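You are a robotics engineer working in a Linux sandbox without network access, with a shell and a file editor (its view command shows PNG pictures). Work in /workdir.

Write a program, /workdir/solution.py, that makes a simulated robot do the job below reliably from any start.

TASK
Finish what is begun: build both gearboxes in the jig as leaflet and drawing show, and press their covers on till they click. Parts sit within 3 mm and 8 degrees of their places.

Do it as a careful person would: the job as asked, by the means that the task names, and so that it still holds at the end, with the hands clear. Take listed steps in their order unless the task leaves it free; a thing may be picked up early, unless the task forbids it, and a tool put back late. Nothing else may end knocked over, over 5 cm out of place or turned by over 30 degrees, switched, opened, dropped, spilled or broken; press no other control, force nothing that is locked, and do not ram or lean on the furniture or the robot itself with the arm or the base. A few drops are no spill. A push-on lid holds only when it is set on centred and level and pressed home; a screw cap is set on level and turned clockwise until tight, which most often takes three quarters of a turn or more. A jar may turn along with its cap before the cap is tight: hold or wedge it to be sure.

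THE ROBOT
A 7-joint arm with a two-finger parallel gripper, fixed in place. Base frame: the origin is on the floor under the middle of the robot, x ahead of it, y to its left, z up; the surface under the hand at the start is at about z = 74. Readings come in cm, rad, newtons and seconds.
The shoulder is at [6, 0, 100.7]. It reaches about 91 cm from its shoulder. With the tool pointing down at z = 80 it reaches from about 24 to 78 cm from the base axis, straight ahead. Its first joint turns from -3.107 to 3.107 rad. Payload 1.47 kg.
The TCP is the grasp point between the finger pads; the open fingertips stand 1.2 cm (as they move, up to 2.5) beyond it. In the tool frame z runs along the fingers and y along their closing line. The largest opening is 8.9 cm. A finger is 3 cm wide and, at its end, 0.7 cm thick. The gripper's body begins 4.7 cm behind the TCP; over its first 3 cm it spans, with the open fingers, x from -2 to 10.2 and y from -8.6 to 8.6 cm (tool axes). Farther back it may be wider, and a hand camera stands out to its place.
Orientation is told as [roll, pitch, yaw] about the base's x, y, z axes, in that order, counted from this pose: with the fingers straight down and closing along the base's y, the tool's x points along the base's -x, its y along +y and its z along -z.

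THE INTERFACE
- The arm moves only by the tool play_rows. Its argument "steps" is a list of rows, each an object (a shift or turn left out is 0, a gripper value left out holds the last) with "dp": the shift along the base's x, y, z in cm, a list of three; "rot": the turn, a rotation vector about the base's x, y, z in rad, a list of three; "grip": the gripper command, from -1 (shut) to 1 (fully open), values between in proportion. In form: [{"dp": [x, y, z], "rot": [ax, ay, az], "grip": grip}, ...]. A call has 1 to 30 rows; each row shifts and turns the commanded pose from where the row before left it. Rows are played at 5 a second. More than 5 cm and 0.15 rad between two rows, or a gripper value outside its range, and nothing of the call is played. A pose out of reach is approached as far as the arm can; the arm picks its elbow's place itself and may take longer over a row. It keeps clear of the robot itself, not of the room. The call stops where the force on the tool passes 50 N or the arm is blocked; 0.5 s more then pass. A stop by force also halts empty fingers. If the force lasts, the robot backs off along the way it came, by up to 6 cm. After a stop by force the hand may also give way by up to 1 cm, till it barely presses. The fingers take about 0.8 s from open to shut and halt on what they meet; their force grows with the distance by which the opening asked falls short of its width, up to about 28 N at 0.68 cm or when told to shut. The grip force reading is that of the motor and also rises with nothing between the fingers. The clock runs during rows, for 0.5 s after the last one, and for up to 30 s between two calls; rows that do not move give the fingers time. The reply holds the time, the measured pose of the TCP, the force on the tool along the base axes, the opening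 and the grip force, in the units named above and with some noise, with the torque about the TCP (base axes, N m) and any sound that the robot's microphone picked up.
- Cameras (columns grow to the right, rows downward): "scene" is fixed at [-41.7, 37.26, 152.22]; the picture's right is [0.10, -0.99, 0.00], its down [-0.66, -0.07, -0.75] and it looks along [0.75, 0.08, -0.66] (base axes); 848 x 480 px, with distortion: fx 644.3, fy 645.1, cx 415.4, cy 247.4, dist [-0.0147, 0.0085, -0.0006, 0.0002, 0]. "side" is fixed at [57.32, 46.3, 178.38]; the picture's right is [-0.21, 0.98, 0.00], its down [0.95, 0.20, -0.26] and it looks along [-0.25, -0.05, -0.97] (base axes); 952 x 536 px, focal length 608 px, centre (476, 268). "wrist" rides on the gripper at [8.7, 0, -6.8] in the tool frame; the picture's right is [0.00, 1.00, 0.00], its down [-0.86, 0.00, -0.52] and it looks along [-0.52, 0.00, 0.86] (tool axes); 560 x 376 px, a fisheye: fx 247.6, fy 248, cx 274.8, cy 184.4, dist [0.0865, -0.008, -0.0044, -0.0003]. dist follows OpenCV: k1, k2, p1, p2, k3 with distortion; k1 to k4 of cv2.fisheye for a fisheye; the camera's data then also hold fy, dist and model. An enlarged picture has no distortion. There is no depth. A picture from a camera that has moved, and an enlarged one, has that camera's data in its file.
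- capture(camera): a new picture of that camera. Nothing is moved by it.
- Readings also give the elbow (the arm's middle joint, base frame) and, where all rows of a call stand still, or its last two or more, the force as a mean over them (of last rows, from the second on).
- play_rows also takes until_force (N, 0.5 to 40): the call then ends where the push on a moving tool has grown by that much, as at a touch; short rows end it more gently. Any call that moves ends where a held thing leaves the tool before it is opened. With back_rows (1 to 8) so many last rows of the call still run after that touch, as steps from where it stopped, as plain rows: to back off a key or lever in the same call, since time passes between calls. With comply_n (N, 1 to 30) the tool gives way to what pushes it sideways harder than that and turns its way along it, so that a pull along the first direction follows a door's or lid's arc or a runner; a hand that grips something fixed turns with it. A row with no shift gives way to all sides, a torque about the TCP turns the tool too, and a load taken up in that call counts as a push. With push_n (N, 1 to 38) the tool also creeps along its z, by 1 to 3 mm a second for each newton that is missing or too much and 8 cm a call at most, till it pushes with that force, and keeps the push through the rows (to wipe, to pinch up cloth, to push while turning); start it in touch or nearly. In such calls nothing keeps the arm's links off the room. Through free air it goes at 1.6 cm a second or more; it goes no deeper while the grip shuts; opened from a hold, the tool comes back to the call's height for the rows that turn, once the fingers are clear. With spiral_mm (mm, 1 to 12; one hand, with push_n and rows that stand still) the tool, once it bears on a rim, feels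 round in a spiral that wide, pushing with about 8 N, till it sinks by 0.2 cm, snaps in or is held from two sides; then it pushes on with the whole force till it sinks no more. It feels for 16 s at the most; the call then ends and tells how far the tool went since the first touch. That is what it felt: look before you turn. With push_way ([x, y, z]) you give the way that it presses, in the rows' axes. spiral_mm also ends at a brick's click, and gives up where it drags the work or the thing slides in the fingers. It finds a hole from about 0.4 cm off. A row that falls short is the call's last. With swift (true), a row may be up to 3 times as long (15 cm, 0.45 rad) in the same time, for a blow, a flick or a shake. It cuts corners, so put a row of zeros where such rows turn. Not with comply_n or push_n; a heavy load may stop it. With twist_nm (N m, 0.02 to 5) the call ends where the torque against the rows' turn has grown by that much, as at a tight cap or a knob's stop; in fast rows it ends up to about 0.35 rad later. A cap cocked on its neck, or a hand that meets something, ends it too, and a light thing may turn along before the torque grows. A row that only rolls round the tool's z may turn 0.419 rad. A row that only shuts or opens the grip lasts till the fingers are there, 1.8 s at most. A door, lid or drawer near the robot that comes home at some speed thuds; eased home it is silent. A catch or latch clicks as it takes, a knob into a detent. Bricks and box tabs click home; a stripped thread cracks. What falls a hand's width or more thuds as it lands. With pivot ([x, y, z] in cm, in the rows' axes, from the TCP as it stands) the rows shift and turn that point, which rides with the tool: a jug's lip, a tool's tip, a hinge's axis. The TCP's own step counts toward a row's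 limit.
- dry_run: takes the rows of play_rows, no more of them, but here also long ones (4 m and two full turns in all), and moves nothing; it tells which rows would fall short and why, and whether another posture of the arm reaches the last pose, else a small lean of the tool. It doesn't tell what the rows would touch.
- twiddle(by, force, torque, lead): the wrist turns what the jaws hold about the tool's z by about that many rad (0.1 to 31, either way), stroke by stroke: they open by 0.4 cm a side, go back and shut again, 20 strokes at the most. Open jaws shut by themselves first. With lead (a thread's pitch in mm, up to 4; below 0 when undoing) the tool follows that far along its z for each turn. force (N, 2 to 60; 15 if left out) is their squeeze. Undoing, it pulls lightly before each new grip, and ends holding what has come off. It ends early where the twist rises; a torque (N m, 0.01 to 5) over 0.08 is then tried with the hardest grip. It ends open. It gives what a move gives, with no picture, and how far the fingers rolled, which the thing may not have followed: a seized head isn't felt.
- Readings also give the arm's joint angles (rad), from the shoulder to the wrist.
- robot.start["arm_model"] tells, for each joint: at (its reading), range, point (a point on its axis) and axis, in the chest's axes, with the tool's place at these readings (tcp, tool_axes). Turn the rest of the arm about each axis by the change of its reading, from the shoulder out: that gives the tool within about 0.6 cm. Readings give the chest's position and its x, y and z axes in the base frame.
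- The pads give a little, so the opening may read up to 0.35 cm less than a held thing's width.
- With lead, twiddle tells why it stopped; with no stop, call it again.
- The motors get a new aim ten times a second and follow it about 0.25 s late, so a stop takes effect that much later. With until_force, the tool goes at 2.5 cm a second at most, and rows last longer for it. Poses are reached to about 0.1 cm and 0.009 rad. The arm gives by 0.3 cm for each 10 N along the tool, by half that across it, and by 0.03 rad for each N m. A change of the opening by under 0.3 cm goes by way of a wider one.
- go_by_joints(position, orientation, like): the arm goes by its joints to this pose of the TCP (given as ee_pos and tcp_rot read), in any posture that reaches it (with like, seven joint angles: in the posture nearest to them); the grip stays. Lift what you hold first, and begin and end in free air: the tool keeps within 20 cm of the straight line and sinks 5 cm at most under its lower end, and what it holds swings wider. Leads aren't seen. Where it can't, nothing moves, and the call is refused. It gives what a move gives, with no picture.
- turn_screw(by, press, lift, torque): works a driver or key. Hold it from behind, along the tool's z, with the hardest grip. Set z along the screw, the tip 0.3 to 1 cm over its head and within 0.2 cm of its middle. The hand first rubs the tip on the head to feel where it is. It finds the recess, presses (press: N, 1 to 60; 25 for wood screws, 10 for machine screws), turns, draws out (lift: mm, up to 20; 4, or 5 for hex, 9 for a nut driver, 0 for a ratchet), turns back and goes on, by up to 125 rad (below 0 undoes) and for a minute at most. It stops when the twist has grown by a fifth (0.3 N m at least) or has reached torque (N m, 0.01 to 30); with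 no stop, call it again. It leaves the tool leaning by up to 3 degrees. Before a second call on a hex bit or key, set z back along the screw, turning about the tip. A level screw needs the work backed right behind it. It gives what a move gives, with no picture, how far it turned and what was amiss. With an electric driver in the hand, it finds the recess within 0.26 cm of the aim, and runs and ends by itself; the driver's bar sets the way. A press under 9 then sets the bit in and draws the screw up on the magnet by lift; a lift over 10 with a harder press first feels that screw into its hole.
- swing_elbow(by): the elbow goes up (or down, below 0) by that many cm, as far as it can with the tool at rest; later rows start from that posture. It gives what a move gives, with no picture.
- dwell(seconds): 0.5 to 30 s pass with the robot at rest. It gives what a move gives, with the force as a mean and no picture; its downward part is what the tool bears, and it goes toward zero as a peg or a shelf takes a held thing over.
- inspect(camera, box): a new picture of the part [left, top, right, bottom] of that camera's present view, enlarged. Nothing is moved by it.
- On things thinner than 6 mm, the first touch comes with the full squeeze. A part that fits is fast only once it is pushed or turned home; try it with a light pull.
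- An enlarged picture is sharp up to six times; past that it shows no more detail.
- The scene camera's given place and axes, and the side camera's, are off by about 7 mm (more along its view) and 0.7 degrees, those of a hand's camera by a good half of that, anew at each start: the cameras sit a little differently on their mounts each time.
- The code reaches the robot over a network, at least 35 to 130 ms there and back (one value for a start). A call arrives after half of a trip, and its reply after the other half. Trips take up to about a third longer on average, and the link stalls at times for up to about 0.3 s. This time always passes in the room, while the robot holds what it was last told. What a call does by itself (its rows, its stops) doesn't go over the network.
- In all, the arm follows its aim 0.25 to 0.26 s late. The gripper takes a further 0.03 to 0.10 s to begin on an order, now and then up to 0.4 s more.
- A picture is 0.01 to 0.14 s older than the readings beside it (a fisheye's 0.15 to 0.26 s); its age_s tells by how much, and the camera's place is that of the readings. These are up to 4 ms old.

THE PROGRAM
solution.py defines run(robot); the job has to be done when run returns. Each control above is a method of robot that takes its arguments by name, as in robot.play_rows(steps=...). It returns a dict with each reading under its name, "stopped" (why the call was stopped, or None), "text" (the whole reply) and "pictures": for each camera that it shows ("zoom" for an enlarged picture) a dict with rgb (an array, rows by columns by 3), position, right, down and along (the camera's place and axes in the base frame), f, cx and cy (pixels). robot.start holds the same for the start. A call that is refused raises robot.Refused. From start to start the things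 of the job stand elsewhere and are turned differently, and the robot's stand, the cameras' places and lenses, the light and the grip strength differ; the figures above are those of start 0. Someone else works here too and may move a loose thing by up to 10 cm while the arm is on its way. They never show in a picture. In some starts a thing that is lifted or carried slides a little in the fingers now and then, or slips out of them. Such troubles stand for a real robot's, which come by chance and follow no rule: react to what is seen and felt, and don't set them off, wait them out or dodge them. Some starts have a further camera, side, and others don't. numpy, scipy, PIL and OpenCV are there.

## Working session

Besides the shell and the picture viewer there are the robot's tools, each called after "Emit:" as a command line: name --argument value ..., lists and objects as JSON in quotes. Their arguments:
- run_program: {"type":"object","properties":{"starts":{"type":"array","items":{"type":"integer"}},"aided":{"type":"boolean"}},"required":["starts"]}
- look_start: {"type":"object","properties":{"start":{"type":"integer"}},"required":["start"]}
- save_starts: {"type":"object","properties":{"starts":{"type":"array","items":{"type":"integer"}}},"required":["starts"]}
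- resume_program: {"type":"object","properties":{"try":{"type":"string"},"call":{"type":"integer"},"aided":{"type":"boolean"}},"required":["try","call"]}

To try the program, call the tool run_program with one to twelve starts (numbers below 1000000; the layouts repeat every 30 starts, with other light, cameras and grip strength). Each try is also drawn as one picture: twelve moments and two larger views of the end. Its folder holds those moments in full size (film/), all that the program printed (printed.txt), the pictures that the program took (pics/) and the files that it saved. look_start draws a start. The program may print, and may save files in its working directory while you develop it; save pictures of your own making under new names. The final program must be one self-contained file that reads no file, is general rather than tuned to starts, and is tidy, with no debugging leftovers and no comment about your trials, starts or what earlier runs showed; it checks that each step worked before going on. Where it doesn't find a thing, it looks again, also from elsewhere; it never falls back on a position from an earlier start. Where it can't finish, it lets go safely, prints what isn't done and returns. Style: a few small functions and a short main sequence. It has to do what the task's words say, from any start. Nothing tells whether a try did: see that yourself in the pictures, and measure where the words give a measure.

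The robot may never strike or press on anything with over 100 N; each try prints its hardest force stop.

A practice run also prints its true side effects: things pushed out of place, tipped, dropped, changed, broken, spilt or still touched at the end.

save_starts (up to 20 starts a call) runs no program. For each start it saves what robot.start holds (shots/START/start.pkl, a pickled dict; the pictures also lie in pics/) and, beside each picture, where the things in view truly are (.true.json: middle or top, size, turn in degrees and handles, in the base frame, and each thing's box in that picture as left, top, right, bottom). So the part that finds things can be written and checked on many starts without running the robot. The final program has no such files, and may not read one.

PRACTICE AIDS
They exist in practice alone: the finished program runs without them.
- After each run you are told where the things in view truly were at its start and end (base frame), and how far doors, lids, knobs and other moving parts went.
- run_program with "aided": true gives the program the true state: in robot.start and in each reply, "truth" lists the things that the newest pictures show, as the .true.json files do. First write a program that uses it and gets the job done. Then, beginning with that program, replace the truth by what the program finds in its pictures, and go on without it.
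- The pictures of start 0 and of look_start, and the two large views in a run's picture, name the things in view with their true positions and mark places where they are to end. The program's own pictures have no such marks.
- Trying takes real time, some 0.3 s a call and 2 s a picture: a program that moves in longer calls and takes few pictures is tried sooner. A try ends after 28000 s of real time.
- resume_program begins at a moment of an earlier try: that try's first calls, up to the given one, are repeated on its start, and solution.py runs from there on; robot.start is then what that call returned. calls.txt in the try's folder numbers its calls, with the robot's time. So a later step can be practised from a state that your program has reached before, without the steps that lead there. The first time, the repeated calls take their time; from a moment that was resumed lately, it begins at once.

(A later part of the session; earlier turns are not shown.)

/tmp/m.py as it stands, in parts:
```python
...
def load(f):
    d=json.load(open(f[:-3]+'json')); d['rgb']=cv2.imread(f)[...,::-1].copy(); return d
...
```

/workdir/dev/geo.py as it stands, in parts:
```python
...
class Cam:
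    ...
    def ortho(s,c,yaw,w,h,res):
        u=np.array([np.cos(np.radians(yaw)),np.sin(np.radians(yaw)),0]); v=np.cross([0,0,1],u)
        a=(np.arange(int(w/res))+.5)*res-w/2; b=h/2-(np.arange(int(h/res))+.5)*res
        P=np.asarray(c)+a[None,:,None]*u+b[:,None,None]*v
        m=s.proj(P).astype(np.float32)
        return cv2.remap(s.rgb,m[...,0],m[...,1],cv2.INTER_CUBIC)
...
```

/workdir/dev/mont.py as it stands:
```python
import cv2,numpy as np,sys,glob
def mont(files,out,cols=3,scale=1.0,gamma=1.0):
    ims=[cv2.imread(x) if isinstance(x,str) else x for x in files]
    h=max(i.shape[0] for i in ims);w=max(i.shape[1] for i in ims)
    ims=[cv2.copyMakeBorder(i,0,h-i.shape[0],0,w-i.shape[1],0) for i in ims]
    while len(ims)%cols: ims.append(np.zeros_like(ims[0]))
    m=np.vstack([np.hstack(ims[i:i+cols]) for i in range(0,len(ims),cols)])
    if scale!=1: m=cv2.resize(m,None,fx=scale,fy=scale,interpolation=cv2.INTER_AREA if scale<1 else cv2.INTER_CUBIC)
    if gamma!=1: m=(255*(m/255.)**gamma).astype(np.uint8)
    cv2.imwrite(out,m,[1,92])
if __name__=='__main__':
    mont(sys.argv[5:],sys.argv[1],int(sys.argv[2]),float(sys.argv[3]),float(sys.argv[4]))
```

```bash
cd /workdir; cat $(ls -d runs/* | tail -1)/log.txt | grep -v -E '^chest|^joint|^elbow|housing half' | cut -c1-260; python3 dev/mont.py v/a.jpg 6 0.55 0.6 $(ls $(ls -d runs/* | tail -1)/pics/*zoom.png | sed -n '7,9p;13,23p')
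```

```text
0.4 [-0.15  -0.65  -0.238 -3.5    0.     0.05 ] [0.25  0.255 0.193 0.5   0.    0.661] [1.086, -0.017, -1.216, 2.527, -0.033, 0.621, -1.677]
0.8 [-0.463 -0.5   -0.338 -3.5    0.     0.05 ] [0.377 0.235 0.25  0.866 0.    0.661] [1.283, -0.033, -1.417, 2.527, -0.061, 0.62, -1.656]
0.25 [-0.475 -0.625  0.263 -4.     0.    -0.2  ] [0.399 0.222 0.335 0.    0.    0.   ] [1.293, -0.042, -1.428, 2.527, -0.077, 0.621, -1.642]
motor
   exact [[0.7, 0.3, 0.7], [0.3, -0.5, 0.6], [0.4, -0.3, 0.5], [0.4, -0.1, 0.5], [0.6, 0.1, 0.4], [-0.3, -0.2, 0.6], [-0.2, 0.3, 0.4], [0.1, 0.1, 0.5]]
  grip 1.91 16.3 [0.0, 0.4, 5.3]
  lifted 1.91 16.4
   exact [[-0.1, 0.5, -0.2], [0.4, -1.0, 0.1], [0.1, -0.1, 0.0]]
  at [-0.5, -0.3, 0.8] 1.91
      can motor [42.4, -5.3, 75.9] -90.0 0
crown
   exact [[-0.1, 0.2, 0.3]]
  grip 2.19 10.2 [0.3, -0.4, -0.3]
  lifted 2.19 10.6
   exact [[0.6, 0.1, 0.5], [1.4, -0.5, -0.2], [0.1, -0.3, -0.2]]
  at [-0.2, -0.1, 0.2] 2.19
      can motor [42.4, -5.3, 75.9] -90.0 0
      crown wheel [42.4, -7.5, 75.8] -90.0 90
pawl
   exact [[0.0, 0.7, -0.1], [0.4, -0.1, 0.2], [0.0, 0.3, 0.1]]
  grip 2.19 11.2 [0.3, 0.2, 0.2]
  lifted 2.19 11.4
   exact [[-0.4, 0.8, -0.3], [-0.5, 0.3, -0.1], [-0.4, 0.4, -0.6], [-0.3, 0.5, -0.6], [0.4, -0.2, -0.5], [-0.4, 0.6, -0.7], [-0.7, 0.0, -0.3], [-0.5, 0.0, -0.5]]
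  at [-0.3, 0.7, 0.9] 2.19
      can motor [42.4, -5.3, 75.9] -90.0 0
      crown wheel [42.4, -7.5, 75.8] -90.0 90
      stop pawl [42.4, -9.4, 75.8] -92.0 97
step
   exact [[0.0, -0.5, 0.4], [0.4, 0.5, -0.4], [0.1, -0.4, -0.3], [0.3, -0.4, 0.0], [0.0, -0.1, 0.0]]
  grip 2.19 11.1 [0.1, -0.1, -0.4]
  lifted 2.19 11.3
   exact [[-0.2, 0.0, -0.1]]
  at [0.8, -0.8, -0.6] 2.19
      can motor [42.4, -5.3, 75.9] -90.0 0
      crown wheel [42.4, -7.5, 75.8] -90.0 90
      stop pawl [42.4, -9.4, 75.8] -92.0 97
      step wheel [42.4, -8.4, 76.0] -95.0 97
cam
   exact [[0.3, -0.4, -0.2], [-0.1, -0.1, 0.7], [-0.3, -1.1, 0.0], [-0.5, -0.7, -0.1], [-0.5, -0.1, -0.5], [0.5, 0.4, 0.1], [-0.5, 0.2, 0.4], [-0.4, 0.2, 0.2]]
  grip 2.19 10.9 [-0.7, 0.2, 0.1]
  lifted 2.19 11.6
   exact [[0.0, 1.5, -0.3], [-0.3, 0.6, -0.2], [0.0, -0.9, -0.1], [-0.1, -0.1, -0.1]]
  at [-0.4, -0.1, -0.5] 2.19
      can motor [42.4, -5.2, 75.9] -90.0 0
      crown wheel [42.4, -7.4, 75.8] -90.0 90
      stop pawl [42.4, -9.3, 75.7] -90.0 90
      step wheel [42.4, -8.4, 76.0] -94.0 97
      cam wheel [42.5, -10.3, 75.8] -90.0 90
rack
   exact [[0.4, -1.1, 0.7], [0.0, 0.3, 0.5], [0.1, 0.2, 0.4], [-0.7, -0.8, -0.5], [-0.6, 0.2, 0.3], [-0.5, -0.0, 0.4], [-0.1, 0.7, 0.2], [-0.6, -0.2, 0.1]]
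  grip 0.66 14.6 [-0.1, 0.1, 0.5]
  lifted 0.66 14.2
   exact [[-0.7, -0.2, 0.5], [-0.1, 0.4, 0.0], [-0.2, -0.1, -0.1]]
  at [-0.5, -0.5, 0.5] 0.66
      can motor [42.4, -5.0, 75.9] -90.0 0
      slide rack [42.3, -13.3, 75.4] -90.0 0
      crown wheel [42.4, -7.2, 75.8] -90.0 90
      stop pawl [42.4, -9.2, 75.7] -90.0 90
      step wheel [42.4, -8.2, 76.0] -94.0 97
      cam wheel [42.5, -10.2, 75.8] -90.0 90
cover
   exact [[-0.5, -0.0, -0.1], [0.4, -0.5, 0.1], [0.0, 0.8, 0.2], [0.7, -0.1, 0.4], [0.4, -0.9, -0.5], [-0.1, 0.4, -0.6], [0.2, 0.4, -0.2], [0.0, 0.2, -0.5]]
  grip 2.61 27.3 [0.3, -0.5, -0.7]
  lifted 2.61 27.9
   exact [[0.1, 0.0, -0.1]]
[42.49, -8.62, 78.86] [-0.5, -0.9, -1.3] : 27.3
heard: snap
stopped in row 7: the force on the tool changed by as much as was asked; the commanded pose now lies on the row's line, as far along as the tool got
[42.48, -8.59, 78.8] [-1.6, 0.4, 1.0] : 27.7
stopped in row 5: the force on the tool changed by as much as was asked; the commanded pose now lies on the row's line, as far along as the tool got
[{'name': 'housing cover', 'centre': [42.5, -9.1, 76.5], 'size': [11.4, 2.6, 1.0], 'yaw': -90.0, 'tilt': 0, 'foot_top_z': [76.0, 77.0]}, {'name': 'housing cover', 'centre': [35.7, 1.4, 74.5], 'size': [11.4, 2.6, 1.0], 'yaw': 63.0, 'tilt': 0, 'foot_top_z': [74.
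0 15
   219.0 [42.42, -9.24, 79.38] [-6.0, 0.7, 13.6] [] ['grip_width', 'grip_force', 'joint angles', 'elbow', "joints allow a turn about the tool's z of", 'chest position', 'chest axes', 'truth', 'pictures']
0 25
   224.3 [42.39, -9.08, 79.38] [-9.3, 1.2, 23.3] [] ['grip_width', 'grip_force', 'joint angles', 'elbow', "joints allow a turn about the tool's z of", 'chest position', 'chest axes', 'truth', 'pictures']
0 38
   228.4 [42.57, -9.1, 79.43] [-4.2, 2.3, 8.6] [] ['grip_width', 'grip_force', 'joint angles', 'elbow', "joints allow a turn about the tool's z of", 'chest position', 'chest axes', 'stops so far', 'stopped in row 3', 'truth', 'pictures']
-4 15
   233.9 [42.43, -5.13, 79.39] [-4.7, 1.1, 15.7] [] ['grip_width', 'grip_force', 'joint angles', 'elbow', "joints allow a turn about the tool's z of", 'chest position', 'chest axes', 'stops so far', 'truth', 'pictures']
-4 25
   239.1 [42.45, -5.08, 79.35] [-10.6, 3.5, 24.7] [] ['grip_width', 'grip_force', 'joint angles', 'elbow', "joints allow a turn about the tool's z of", 'chest position', 'chest axes', 'stops so far', 'truth', 'pictures']
-4 38
   243.2 [42.54, -5.08, 79.38] [-2.9, -0.3, 7.0] [] ['grip_width', 'grip_force', 'joint angles', 'elbow', "joints allow a turn about the tool's z of", 'chest position', 'chest axes', 'stops so far', 'stopped in row 3', 'truth', 'pictures']
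4 15
   248.8 [42.36, -13.1, 79.38] [-4.4, 0.6, 14.8] [] ['grip_width', 'grip_force', 'joint angles', 'elbow', "joints allow a turn about the tool's z of", 'chest position', 'chest axes', 'stops so far', 'truth', 'pictures']
4 25
   254.1 [42.29, -13.06, 79.38] [-9.4, 1.4, 22.2] [] ['grip_width', 'grip_force', 'joint angles', 'elbow', "joints allow a turn about the tool's z of", 'chest position', 'chest axes', 'stops so far', 'truth', 'pictures']
4 38
   259.4 [42.35, -13.18, 79.33] [-14.0, 1.9, 38.8] [] ['grip_width', 'grip_force', 'joint angles', 'elbow', "joints allow a turn about the tool's z of", 'chest position', 'chest axes', 'stops so far', 'truth', 'pictures']
[{'name': 'housing cover', 'centre': [42.4, -9.0, 76.5], 'size': [11.4, 2.6, 1.0], 'yaw': -90.0, 'tilt': 0, 'foot_top_z': [76.0, 77.0]}, {'name': 'housing cover', 'centre': [35.7, 1.4, 74.5], 'size': [11.4, 2.6, 1.0], 'yaw': 63.0, 'tilt': 0, 'foot_top_z': [74.
```

View /workdir/v/a.jpg

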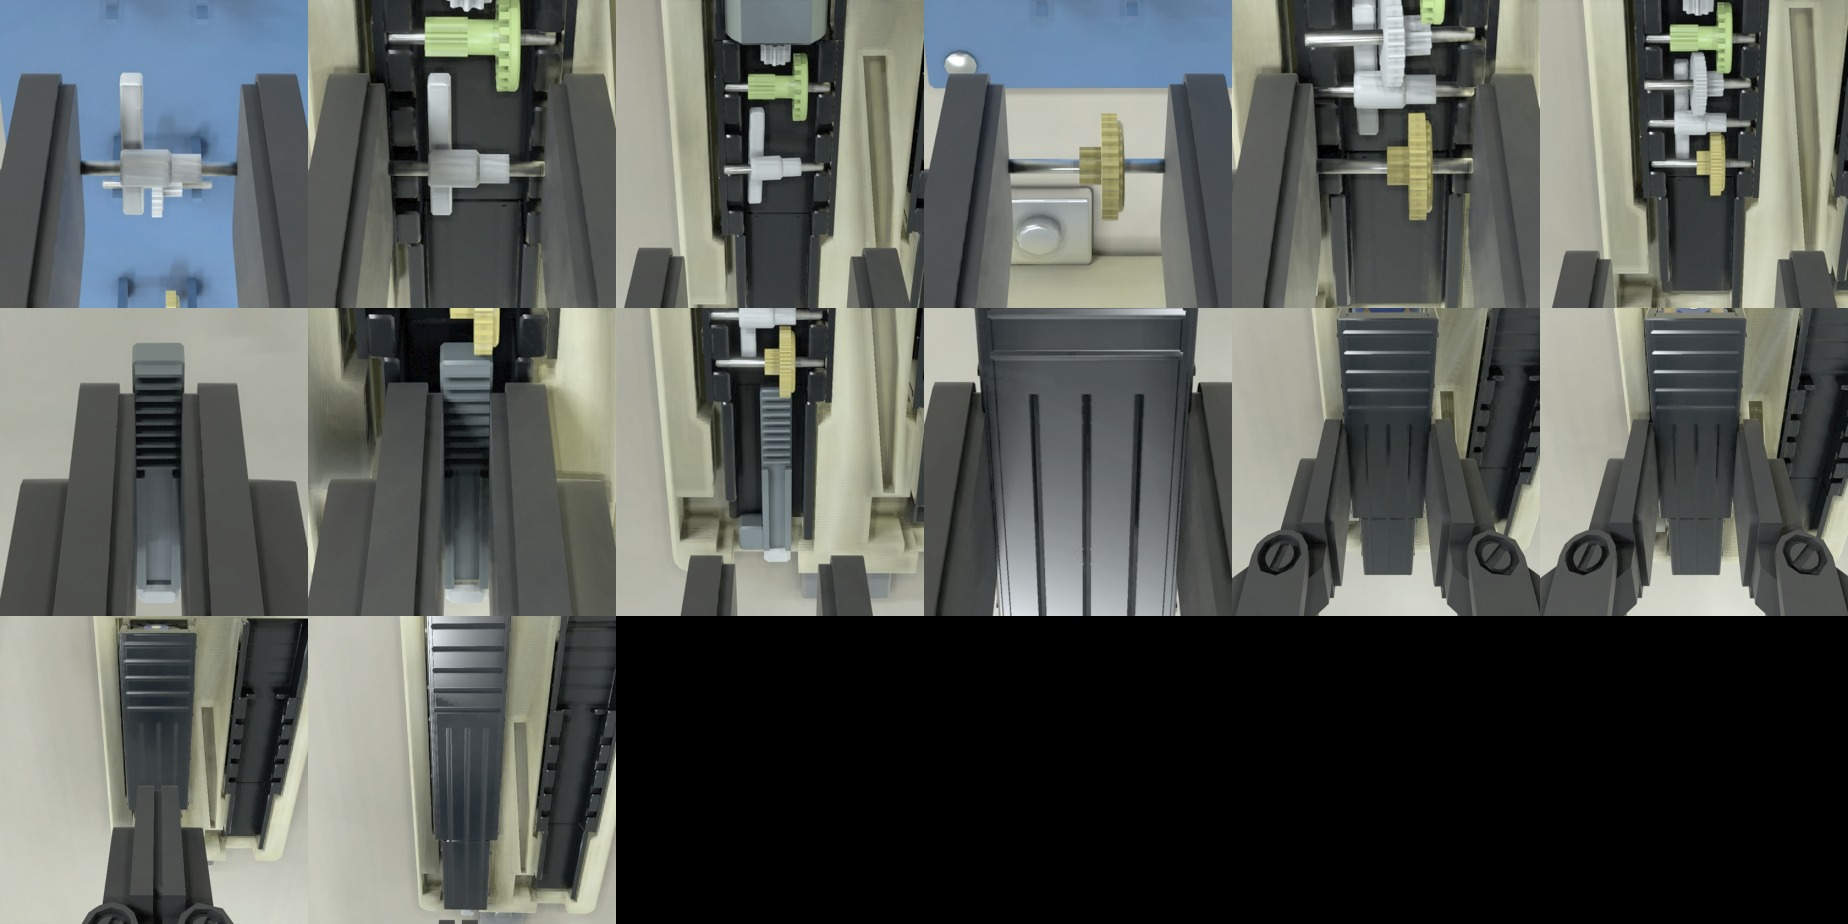

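```bash
cd /workdir; cat > dev/lay.py <<'E'
import pickle,json,numpy as np
def layout(s):
    T={}
    for c in ['scene','wrist','side']:
        for t in json.load(open(f'/workdir/shots/{s%30}/pics/000_{c}.true.json'))['things']:
            T[(t['name'],tuple(t['centre']))]=t
    T=list(T.values())
    H=[t for t in T if t['name']=='housing half']; J=np.mean([t['centre'] for t in H],0); yaw=H[0]['yaw']
    u=np.array([np.cos(np.radians(yaw)),np.sin(np.radians(yaw)),0]); v=np.cross([0,0,1],u)
    return T,J,yaw,u,v
def start(s): return pickle.load(open(f'/workdir/shots/{s}/start.pkl','rb'))
E
cat > /tmp/b.py <<'E'
import sys; sys.path.insert(0,'dev')
from geo import *; from lay import *; from mont import mont
ims=[]
for s in range(30):
    T,J,yaw,u,v=layout(s)
    far=[(t['name'],round(float(np.hypot(t['centre'][0]-6,t['centre'][1])),1),round(float((t['centre']-J)@v),1),int((t['yaw']-np.degrees(np.arctan2(t['centre'][1],t['centre'][0]-6)))%180)) for t in T if np.hypot(t['centre'][0]-6,t['centre'][1])>69]
    if far: print(s,far)
    if s in (0,3,6,9,12,20,22,27):
        d=start(s); c=Cam(d['pictures']['side'])
        im=c.ortho([J[0],J[1],74],yaw,120,70,.14)[...,::-1].copy()
        for vv in (-20,-10,0,10,20): cv2.line(im,(0,int((35-vv)/.14)),(900,int((35-vv)/.14)),(0,0,255),1)
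        for uu in range(-50,60,10): cv2.line(im,(int((60+uu)/.14),0),(int((60+uu)/.14),500),(0,0,255),1)
        ims.append(im)
mont(ims,'v/a.jpg',2,.9)
E
python3 /tmp/b.py
```

```text
6 [('housing cover', 75.3, 4.0, 1)]
9 [('can motor', 70.4, 10.5, 55), ('crown wheel', 69.7, 6.1, 61)]
12 [('housing cover', 73.2, 5.0, 24)]
16 [('slide rack', 69.3, -5.6, 173), ('slide rack', 69.4, 7.4, 113), ('housing cover', 69.0, -1.3, 35)]
17 [('crown wheel', 69.7, 6.1, 61)]
21 [('crown wheel', 70.3, 6.1, 70), ('housing cover', 70.0, 6.4, 51)]
22 [('can motor', 79.1, 9.0, 18), ('crown wheel', 69.7, 6.1, 61)]
24 [('slide rack', 69.0, -1.3, 111)]
29 [('slide rack', 70.0, 6.2, 47)]
```

View /workdir/v/a.jpg

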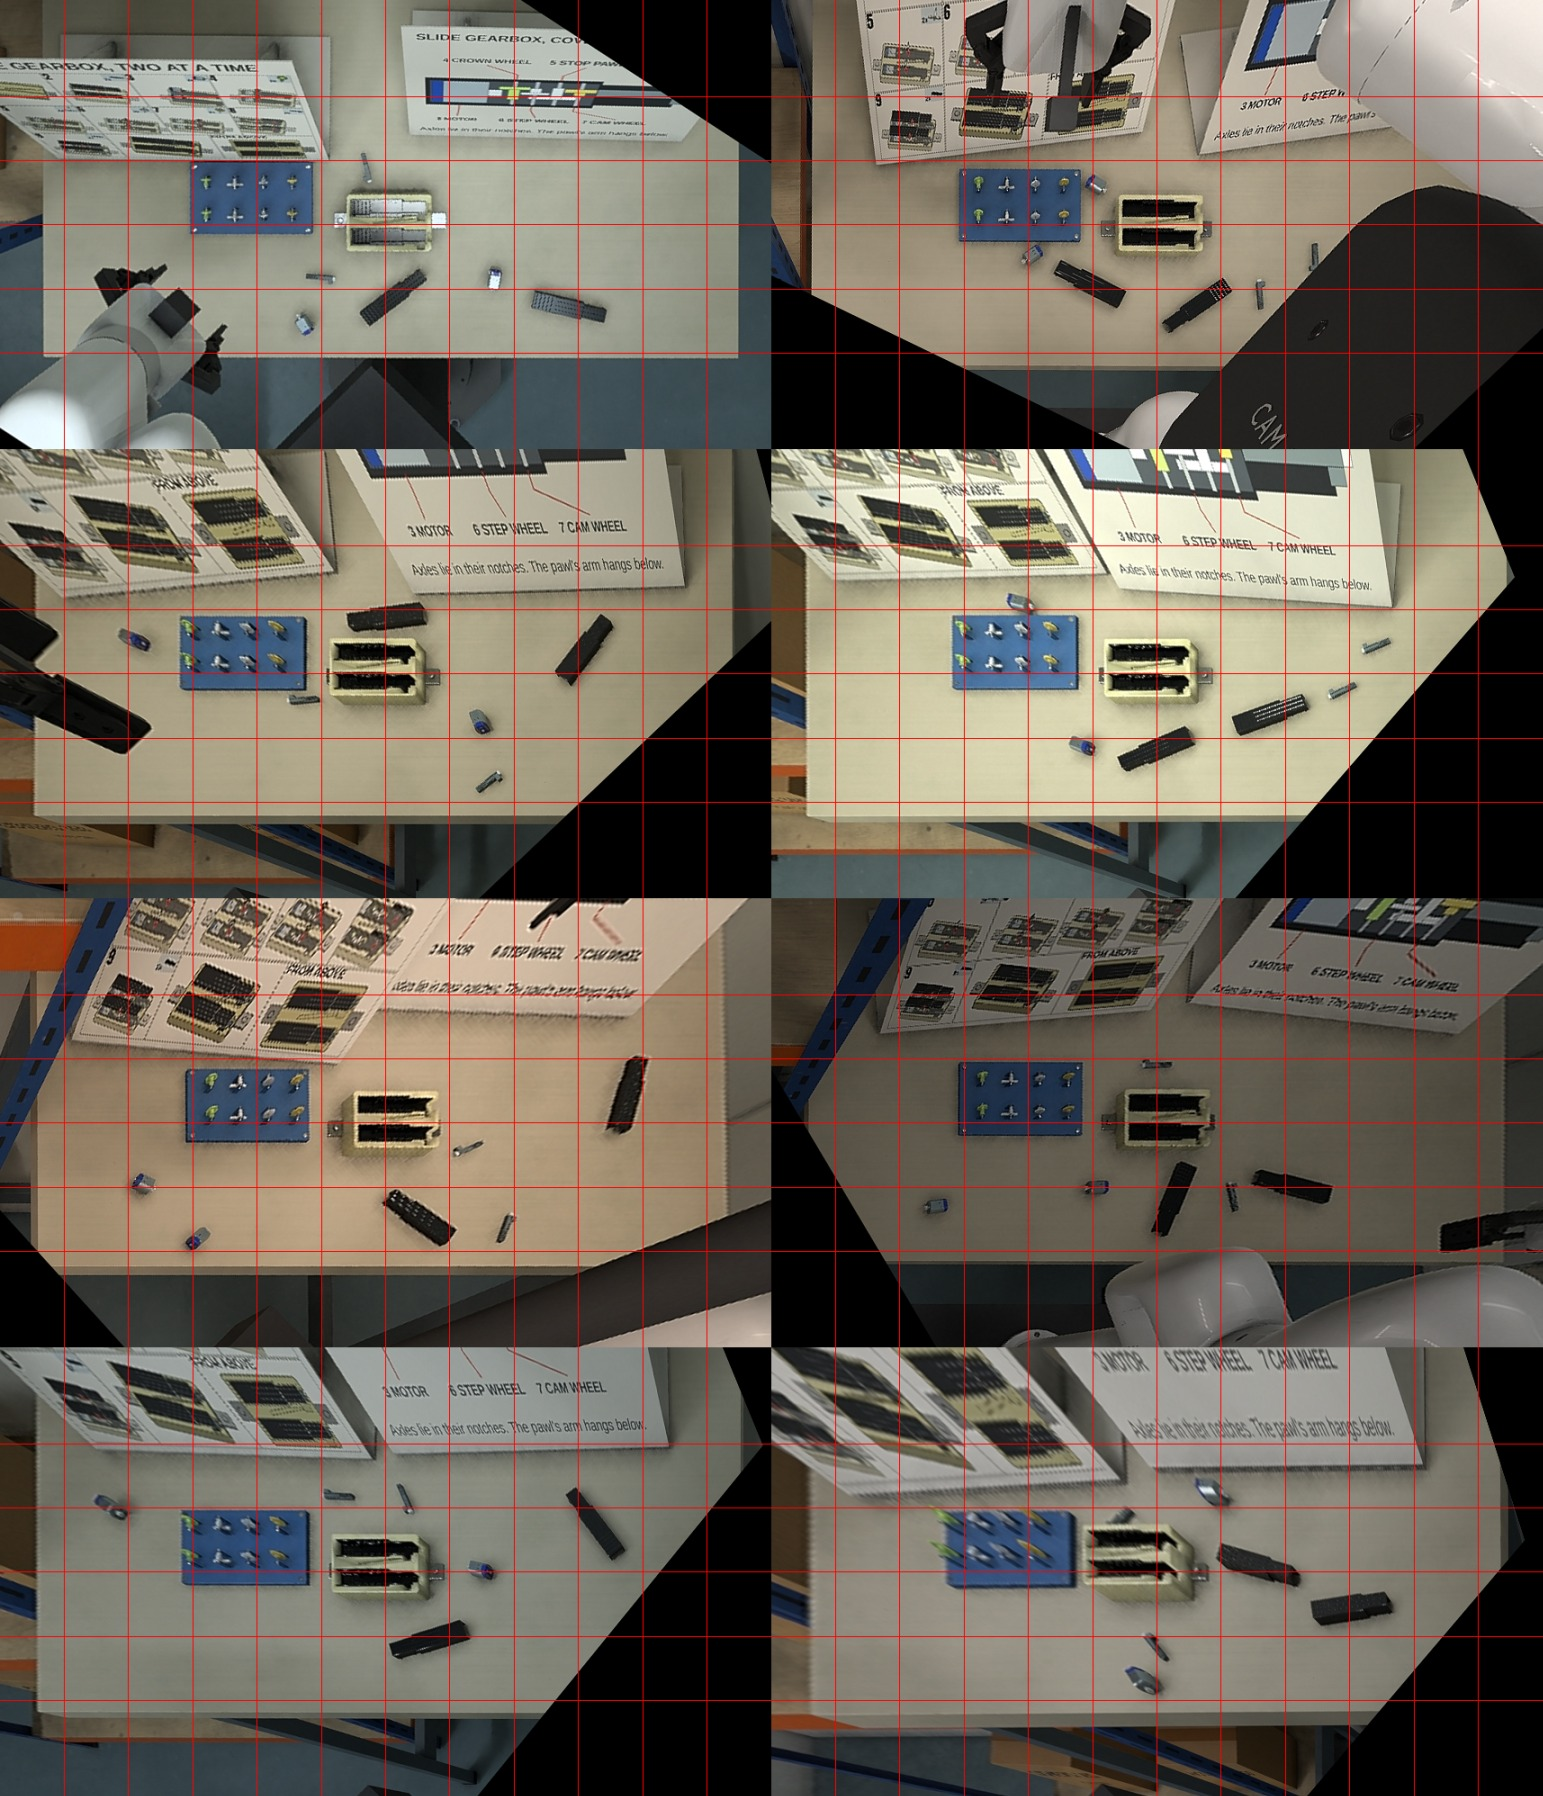

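```bash
cd /workdir
cat > /tmp/t.py <<'E'
import sys,time; sys.path.insert(0,'dev')
from geo import *; from lay import *; from mont import mont
def blue(rgb):
    x=rgb.astype(np.float32)+4
    return np.log(x[...,2]/x[...,0])
ims=[]
for s in range(30):
    T,J,yaw,u,v=layout(s); d=start(s); C=J-21.38*u+3.54*v; C[2]=74.6; out=[]
    for cam in ('scene','wrist'):
        c=Cam(d['pictures'][cam]); res=.3; c0=np.array([42,18,74.6])
        im=c.ortho(c0,0,105,150,res); valid=im.sum(-1)>0
        b=blue(im); m=cv2.morphologyEx(((b>.45)&valid).astype(np.uint8),cv2.MORPH_CLOSE,np.ones((3,3)))
        best=(9,)
        for k in cv2.findContours(m,cv2.RETR_EXTERNAL,cv2.CHAIN_APPROX_SIMPLE)[0]:
            (x,y),(w,h),a=cv2.minAreaRect(k)
            if w<h: w,h,a=h,w,a+90
            e=abs(w*res/19-1)+abs(h*res/11.2-1)+1-cv2.contourArea(k)/max(w*h,1)
            if e<best[0]: best=(e,c0[0]-52.5+(x+.5)*res-C[0],c0[1]+75-(y+.5)*res-C[1],(-a-yaw+90)%180-90)
        o=c.ortho(C,yaw,18,10,.3); t=c.ortho(C-9*v,yaw,18,3,.3)
        out.append(f'{cam} {np.round(best,2)} tray {np.median(blue(o)):.2f} table {np.median(blue(t)):.2f} {np.median(t.reshape(-1,3),0)}')
    print(s,*out)
E
python3 /tmp/t.py
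```

```text
0 scene [ 0.02  2.36 -0.17  0.  ] tray 0.69 table -0.23 [156. 145. 124.] wrist [ 0.03 -0.41 -0.4   0.  ] tray 0.66 table -0.19 [153. 146. 126.]
1 scene [ 0.07 -1.14 -0.32  0.  ] tray 0.80 table -0.13 [131. 129. 115.] wrist [ 0.09 -0.84 -0.32  0.  ] tray 0.76 table -0.14 [145. 139. 126.]
2 scene [0.07 0.79 0.5  0.  ] tray 0.81 table -0.15 [140. 136. 121.] wrist [ 0.22 -0.11 -0.1   0.  ] tray 0.90 table 0.00 [0. 0. 0.]
3 scene [ 0.13  0.91 -0.28  0.  ] tray 0.76 table -0.13 [142. 142. 124.] wrist [0.07 0.01 0.17 0.  ] tray 0.78 table -0.08 [152. 154. 141.]
4 scene [ 0.09 -1.79 -1.63  0.  ] tray 0.63 table -0.24 [135. 129. 105.] wrist [ 0.11 -0.74 -0.28  0.  ] tray 0.63 table -0.24 [157. 149. 122.]
5 scene [ 0.1   1.81 -0.67  0.  ] tray 0.71 table -0.14 [182. 177. 158.] wrist [ 0.07 -0.51  0.3   0.  ] tray 0.78 table -0.05 [189. 194. 179.]
6 scene [0.05 0.36 0.73 0.  ] tray 0.63 table -0.17 [166. 161. 140.] wrist [ 0.11 -1.29 -0.77  0.  ] tray 0.71 table -0.18 [184. 175. 154.]
7 scene [0.07 0.74 0.45 0.  ] tray 0.72 table -0.12 [153. 151. 135.] wrist [ 0.08 -0.09  0.08  0.  ] tray 0.75 table -0.16 [175. 170. 147.]
8 scene [ 0.04  0.41 -0.37  0.  ] tray 0.72 table -0.02 [175. 185. 172.] wrist [ 0.05  0.56 -0.37  0.  ] tray 0.80 table -0.12 [179. 175. 158.]
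9 scene [ 0.06 -0.71  0.6   0.  ] tray 0.64 table -0.22 [143. 138. 113.] wrist [ 0.36 -0.19 -0.22  0.  ] tray 0.70 table -0.18 [204. 198. 170.]
10 scene [ 0.03 -0.59  0.03  0.  ] tray 0.89 table -0.08 [89. 90. 82.] wrist [ 0.09 -0.36 -0.5   0.  ] tray 0.70 table -0.16 [144. 137. 122.]
11 scene [0.03 1.16 2.18 0.  ] tray 0.73 table -0.16 [132. 127. 112.] wrist [ 0.04 -0.41 -0.9   0.  ] tray 0.76 table -0.10 [154. 152. 139.]
12 scene [ 0.2   0.59 -1.2   0.  ] tray 0.47 table -0.22 [140.  130.5 111. ] wrist [ 0.13 -0.24 -0.67  0.  ] tray 0.53 table -0.30 [167. 151. 123.]
13 scene [ 0.08  0.34 -0.49  0.91] tray 0.54 table -0.14 [190. 180. 165.] wrist [ 0.25  0.91 -0.56 -0.88] tray 0.81 table -0.09 [163. 161. 149.]
14 scene [ 0.17  1.51 -0.63  0.  ] tray 0.80 table -0.12 [157. 156. 139.] wrist [ 0.12 -0.74  0.42  0.  ] tray 0.73 table -0.13 [171. 166. 149.]
15 scene [ 0.13 -1.11 -1.25  0.  ] tray 0.49 table -0.21 [183. 175. 148.] wrist [ 0.11  0.31 -0.11  0.81] tray 0.70 table -0.22 [189. 182. 152.]
16 scene [ 0.03 -0.24  0.43  0.  ] tray 0.72 table -0.12 [156. 155. 138.] wrist [ 0.1  -0.54  0.43  0.  ] tray 0.80 table -0.13 [182. 179. 160.]
17 scene [ 0.08  0.26 -0.22  0.  ] tray 0.69 table -0.10 [151.  149.  136.5] wrist [ 0.43  1.76 -2.32  0.  ] tray 0.68 table -0.01 [ 93.5 102.  107.5]
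18 scene [ 0.18 -0.07 -1.03  0.78] tray 0.66 table -0.11 [126. 126. 112.] wrist [ 0.06 -0.86 -0.15  0.  ] tray 0.70 table -0.18 [126.  123.  108.5]
19 scene [ 0.33 -2.39  0.88  0.  ] tray 0.73 table -0.03 [141. 140. 124.] wrist [ 0.08 -0.06 -0.55  0.  ] tray 0.68 table -0.21 [177. 165. 143.]
20 scene [ 0.07  1.06 -0.03  0.  ] tray 0.66 table -0.17 [127. 120. 106.] wrist [ 0.22 -0.29 -0.63  0.  ] tray 0.75 table -0.16 [162.  153.  137.5]
21 scene [0.08 0.16 1.03 0.  ] tray 0.65 table -0.12 [177. 174. 157.] wrist [ 0.39 -0.36  0.2   0.  ] tray 0.67 table -0.17 [229. 218. 192.]
22 scene [ 0.06 -0.11  1.2   0.  ] tray 0.78 table 0.11 [183. 197. 206.] wrist [ 0.09 -0.56 -0.3   0.  ] tray 0.83 table -0.07 [165. 167. 154.]
23 scene [ 0.1   0.09 -0.2   0.  ] tray 0.65 table -0.09 [170. 166. 155.] wrist [ 0.09 -0.59 -0.57  0.  ] tray 0.71 table -0.18 [184. 171. 154.]
24 scene [ 0.05  2.01 -0.02  0.  ] tray 0.97 table 0.09 [127. 144. 139.] wrist [ 0.53  1.64 -1.6   0.  ] tray 0.77 table -0.10 [175. 174. 158.]
25 scene [ 0.07 -1.79  0.72  0.  ] tray 0.79 table -0.03 [132. 138. 128.] wrist [ 0.16 -0.44 -0.48  0.  ] tray 0.70 table -0.17 [207. 198. 174.]
26 scene [ 0.09 -0.91 -1.05  0.  ] tray 0.58 table -0.18 [183. 174. 151.] wrist [ 0.15 -0.54 -0.67  0.  ] tray 0.65 table -0.23 [228. 212. 180.]
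27 scene [ 0.09  0.81 -0.04 -0.91] tray 0.73 table -0.11 [152. 148. 135.] wrist [ 0.07 -0.09 -0.02  0.  ] tray 0.87 table -0.05 [165. 166. 156.]
28 scene [ 0.05  0.73 -0.22  1.4 ] tray 0.73 table -0.17 [188. 181. 158.] wrist [ 0.08 -0.59  0.18  0.  ] tray 0.69 table -0.18 [227. 217. 189.]
29 scene [ 0.11  1.11 -2.42  0.  ] tray 0.63 table -0.20 [173. 165. 141.] wrist [ 0.11 -0.76 -0.7   0.  ] tray 0.80 table -0.12 [165. 167. 147.]
```

```bash
cd /workdir; mkdir -p src; cat > src/10_base.py <<'E'
"""Builds both slide gearboxes in the jig, in the leaflet's order, and presses their covers on.

Lengths are in cm, angles in rad. A fixture's frame has x along the gearbox (from the motor to the
rack), y away from the robot and z up. The hand's frame is the base frame while the tool points
down unturned: the camera is on its -x side and the fingers close along its y.
"""
import itertools

import cv2
import numpy as np
from scipy import ndimage
from scipy.optimize import least_squares
from scipy.spatial.transform import Rotation

UP = np.array([0.0, 0.0, 1.0])
SHOULDER = np.array([6.0, 0.0, 100.7])
TABLE_Z = 74.0
FULL_OPENING = 8.9

TRAY_SIZE = (18.8, 11.0)
TRAY_TOP = 0.6
TRAY_SCREWS = np.array([[x, y, 0.7] for x in (-8.8, 8.8) for y in (-4.9, 4.9)])


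class Trouble(Exception):
    """A step can't be finished."""


# ---------------------------------------------------------------- poses and pictures

class Pose:
    """A rigid placement: origin p and axes R."""

    def __init__(self, p=(0, 0, 0), R=np.eye(3)):
        self.p, self.R = np.array(p, float), R

    @staticmethod
    def of(x=0.0, y=0.0, z=0.0, roll=0.0, pitch=0.0, yaw=0.0):
        return Pose((x, y, z), Rotation.from_euler("xyz", (roll, pitch, yaw)).as_matrix())

    def __call__(self, points):
        return np.asarray(points, float) @ self.R.T + self.p

    def __matmul__(self, other):
        return Pose(self(other.p), self.R @ other.R)

    def inverse(self):
        return Pose(-self.p @ self.R, self.R.T)

    def shifted(self, by):
        return Pose(self.p + by, self.R)

    def at_height(self, z):
        return Pose((*self.p[:2], z), self.R)

    def nudged(self, by):
        """Shifted by by[:3] and turned about its origin by by[3:], both in base axes."""
        return Pose(self.p + by[:3], Rotation.from_rotvec(by[3:]).as_matrix() @ self.R)

    def minus(self, other):
        """The nudge that leads from other to this pose."""
        return np.r_[self.p - other.p, Rotation.from_matrix(self.R @ other.R.T).as_rotvec()]

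    @property
    def yaw(self):
        return np.arctan2(self.R[1, 0] - self.R[0, 1], self.R[0, 0] + self.R[1, 1])


class View:
    """A picture with its camera; fix corrects the camera's given place on its mount."""

    def __init__(self, picture, fix=Pose()):
        self.picture, self.rgb = picture, picture["rgb"]
        axes = np.array([picture[k] for k in ("right", "down", "along")]).T
        self.camera = Pose(picture["position"], Rotation.from_matrix(axes).as_matrix()) @ fix
        self.focal = np.array([picture["f"], picture.get("fy", picture["f"])])
        self.centre = np.array([picture["cx"], picture["cy"]])

    def project(self, points):
        q = (points - self.camera.p) @ self.camera.R
        if self.picture.get("model") != "fisheye":
            return self.centre + self.focal * q[..., :2] / np.maximum(q[..., 2:], 1e-3)
        radius = np.hypot(q[..., :1], q[..., 1:2]) + 1e-9
        angle = np.arctan2(radius, q[..., 2:])
        angle = angle * np.polyval([*self.picture["dist"][::-1], 1], np.minimum(angle, 1.4) ** 2)
        return self.centre + self.focal * q[..., :2] * angle / radius

    def sample(self, points, image=None):
        """The picture's values at a grid of points; zero outside the picture."""
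        image = self.rgb.astype(np.float32) if image is None else image
        return cv2.remap(image, self.project(points).astype(np.float32), None, cv2.INTER_LINEAR)


class Sheet:
    """A grid of points on the x-y plane of a frame, to draw pictures to scale on."""

    def __init__(self, frame, size, step):
        self.frame, self.step = frame, step
        x, y = (np.arange(-round(s / 2 / step), round(s / 2 / step) + 1) * step for s in size)
        self.corner = np.array([x[0], y[0]])
        self.points = frame(np.dstack([*np.meshgrid(x, y), np.zeros((len(y), len(x)))]))

    def pose(self, cell, turn=0.0):
        return self.frame @ Pose.of(*(self.corner + np.array(cell) * self.step), yaw=turn)

    def cells(self, points):
        return (self.frame.inverse()(points)[..., :2] - self.corner) / self.step


def blueness(rgb):
    return np.log((rgb[..., 2] + 4) / (rgb[..., 0] + 4))


def outlines(mask):
    return cv2.findContours(mask.astype(np.uint8), cv2.RETR_EXTERNAL, cv2.CHAIN_APPROX_NONE)[0]


def long_box(outline):
    """Middle, length, width and direction of the smallest rectangle round an outline."""
    middle, (length, width), turn = cv2.minAreaRect(outline)
    if length < width:
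        length, width, turn = width, length, turn + 90
    return middle, length, width, np.radians(turn)


# ---------------------------------------------------------------- the hand

def tip_depth(opening):
    """How far the fingertips stand below the TCP at this opening."""
    return 5.5 * np.sqrt(1 - (opening / 11 - 0.148) ** 2) - 3.0


def wrist_yaw(pose):
    """The pose's yaw, counted within the one full turn that the last joint has there."""
    bearing = np.arctan2(pose.p[1], pose.p[0] - SHOULDER[0])
    return bearing - (bearing - pose.yaw) % (2 * np.pi)


class Hand:
    """Moves the hand and takes its pictures."""

    def __init__(self, robot):
        self.robot, self.reading = robot, robot.start
        self.aim, self.yaw, self.sag = self.pose, self.pose.yaw, np.zeros(6)
        self.opening, self.sounds = FULL_OPENING, []
        self.lens, self.fix = robot.start["pictures"]["wrist"], Pose()
        self.mount = self.pose.inverse() @ View(self.lens).camera

    @property
    def pose(self):
        return Pose.of(*self.reading["ee_pos"], *self.reading["tcp_rot"])

    @property
    def width(self):
        return self.reading["grip_width"]

    def row(self, nudge=np.zeros(6)):
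        grip = float(np.clip(2 * self.opening / FULL_OPENING - 1, -1, 1))
        return {"dp": nudge[:3].tolist(), "rot": nudge[3:].tolist(), "grip": grip}

    def play(self, rows, **options):
        """Plays rows; tells whether all of them ran."""
        for first in range(0, len(rows), 30):
            self.reading = self.robot.play_rows(steps=rows[first:first + 30], **options)
            self.sounds += [line for line in self.reading["text"].splitlines() if line.startswith("heard")]
            if self.reading["stopped"]:
                self.aim = self.pose.nudged(-self.sag)
                self.yaw += (self.aim.yaw - self.yaw + np.pi) % (2 * np.pi) - np.pi
                return False
        return True

    def rows_to(self, goal, step):
        """Rows along the straight line to goal, turning the way that the last joint allows."""
        goal = goal.nudged(-self.sag)
        start, first_yaw, last_yaw = self.aim, self.yaw, wrist_yaw(goal)
        leans = [Rotation.from_matrix(p.R @ Pose.of(yaw=-p.yaw).R).as_rotvec() for p in (start, goal)]
        turn = abs(last_yaw - first_yaw) + np.linalg.norm(leans[1] - leans[0])
        count = int(max(np.linalg.norm(goal.p - start.p) / step, turn / 0.14) - 1e-3) + 1
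        rows = []
        for t in np.arange(1, count + 1) / count:
            self.yaw = first_yaw + t * (last_yaw - first_yaw)
            upright = Pose.of(*(start.p + t * (goal.p - start.p)), yaw=self.yaw)
            pose = upright.nudged(np.r_[0, 0, 0, leans[0] + t * (leans[1] - leans[0])])
            rows.append(self.row(pose.minus(self.aim)))
            self.aim = pose
        return rows

    def go(self, *poses, step=4.5, **options):
        """Goes through the poses with a short rest at each; tells whether nothing stopped it."""
        rows = []
        for pose in poses:
            rows += self.rows_to(pose, step) + [self.row()]
        return self.play(rows, **options)

    def open_to(self, opening):
        self.opening = opening
        self.play([self.row()] * 3)

    def look(self):
        return View(self.robot.capture(camera="wrist")["pictures"]["wrist"], self.fix)

    def zoom(self, points):
        """An enlarged picture of the part of the hand camera's view that holds these points."""
        lens = View(self.lens)
        lens.camera = self.pose @ self.mount @ self.fix
        pixels = np.clip(lens.project(points), 0, lens.rgb.shape[1::-1])
        low, high = pixels.min(0), pixels.max(0)
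        half = max(45, (high - low).max() / 2 + 4)
        box = np.r_[(low + high) / 2 - half, (low + high) / 2 + half]
        box = np.clip(box, 0, lens.rgb.shape[1::-1] * 2).astype(int).tolist()
        return View(self.robot.inspect(camera="wrist", box=box)["pictures"]["zoom"], self.fix)


def block(length, width, bottom, top, x=0.0, y=0.0):
    """The corners of an upright box."""
    return np.array(list(itertools.product((x - length / 2, x + length / 2),
                                           (y - width / 2, y + width / 2), (bottom, top))))


def spot_tray(view):
    """The misfit and rough frame of the blue patch that is most like the tray."""
    sheet = Sheet(Pose((40, 10, TABLE_Z + TRAY_TOP)), (110, 170), 0.3)
    blue = ndimage.binary_closing(blueness(view.sample(sheet.points)) > 0.38)
    best = (np.inf, None)
    for outline in outlines(blue):
        middle, length, width, turn = long_box(outline)
        misfit = np.abs(np.array([length, width]) * sheet.step / TRAY_SIZE - 1).sum()
        misfit += 1 - cv2.contourArea(outline) / max(length * width, 1)
        if misfit < best[0]:
            frame = sheet.pose(middle, turn).at_height(TABLE_Z)
            faces_robot = frame.R[:, 1] @ (frame.p - SHOULDER) < 0
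            best = (misfit, frame @ Pose.of(yaw=np.pi * faces_robot))
    return best
E
cat > dev/rec.py <<'E'


class Recorder:
    def __init__(s, robot):
        import pickle, time
        s.r, s.start, s.Refused, s.n = robot, robot.start, robot.Refused, 0
        s.f = open('rec.pkl', 'wb'); s.pickle = pickle; s.tag = ''; s.out = open('log.txt', 'w'); s.last = robot.start
    def log(s, *a): print(f'[{s.n} {s.last.get("time", 0):.0f}s]', *a, file=s.out, flush=True)
    def __getattr__(s, name):
        def call(**k):
            r = getattr(s.r, name)(**k); s.n += 1
            if 'ee_pos' in r: s.last = r
            d = {a: b for a, b in r.items() if a != 'pictures'}
            pics = {c: {a: b for a, b in p.items() if a != 'rgb'} for c, p in r.get('pictures', {}).items()}
            s.pickle.dump(dict(n=s.n, name=name, args=k, reply=d, pics=pics, tag=s.tag, pose=(s.last['ee_pos'], s.last['tcp_rot'], s.last['grip_width'])), s.f); s.f.flush()
            if name == 'play_rows' and (r['stopped'] or 'heard' in r['text']):
                s.log('   #', r['stopped'], [l for l in r['text'].splitlines() if 'heard' in l], r['ee_pos'], r['grip_width'])
            return r
        return call
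E
cat src/10_base.py dev/rec.py > solution.py; cat >> solution.py <<'E'
def run(robot):
    truth = robot.start['truth']; robot = Recorder(robot); h = Hand(robot)
    misfit, tray = min((spot_tray(View(p)) for p in robot.start['pictures'].values()), key=lambda x: x[0])
    robot.log(misfit, tray.p, tray.yaw, 'hand', tray.inverse()(h.pose.p))
    h.opening = 3.0
    h.go(h.pose.shifted((tray @ Pose.of(0, -5)).p * [1,1,0] - h.pose.p * [1,1,0]), tray @ Pose.of(0, -5, 20))
    robot.tag = 'cal'
    for x, y, z, yaw in [(2, -1, 15, 0), (2.5, -1, 9, 0), (0, -4, 15, -90), (-2, -1, 15, -180), (-2.5, -1, 9, -180)]:
        h.go(tray @ Pose.of(x, y, z, yaw=np.radians(yaw))); h.zoom(tray(block(19.5, 11.7, .6, .6)))
        robot.log(h.pose.minus(h.aim).round(3), h.reading['joint angles'], h.reading['elbow'])
    h.go(tray @ Pose.of(0, -6, 15, yaw=np.pi))
    robot.tag = 'over'
    for x in (-20, 0, 20, 40, 55):
        h.go(tray @ Pose.of(x, -7, 22)); h.look(); robot.log(h.pose.minus(h.aim).round(3), h.reading['joint angles'], h.reading['elbow'])
    for t in truth:
        if t['name'] == 'housing half':
            robot.tag = 'housing'; f = Pose.of(*t['centre'][:2], 76, yaw=np.radians(t['yaw']))
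            for x, z in ((4.5, 6), (0, 7)):
                h.go(f @ Pose.of(x, 0, z)); h.zoom(f(block(12.4, 4, 0, 0)))
    for t in truth:
        if t['tilt'] == 0 and t['name'] != 'housing half':
            f = Pose.of(*t['centre'], yaw=np.radians(t['yaw'])); q = tray.inverse() @ f
            if q.p[1] > 1 or np.hypot(f.p[0] - 6, f.p[1]) > 70: continue
            robot.tag = t['name']; h.opening = t['size'][1] + 1.5
            g = f @ Pose.of(0, 0, 9, yaw=np.pi * (q.R[1, 0] < 0))
            mid = tray @ Pose.of(q.p[0], -10, 10); here = tray @ Pose.of(tray.inverse()(h.aim.p)[0], -10, 10)
            h.go(Pose(here.p, h.aim.R), Pose(mid.p, g.R), g); h.zoom(f(block(t['size'][0] + 3, t['size'][1] + 3, 0, 0)))
            robot.log(t['name'], h.pose.minus(h.aim).round(3), h.reading['joint angles'], h.reading['elbow'])
E
```

```text
(no output)
```

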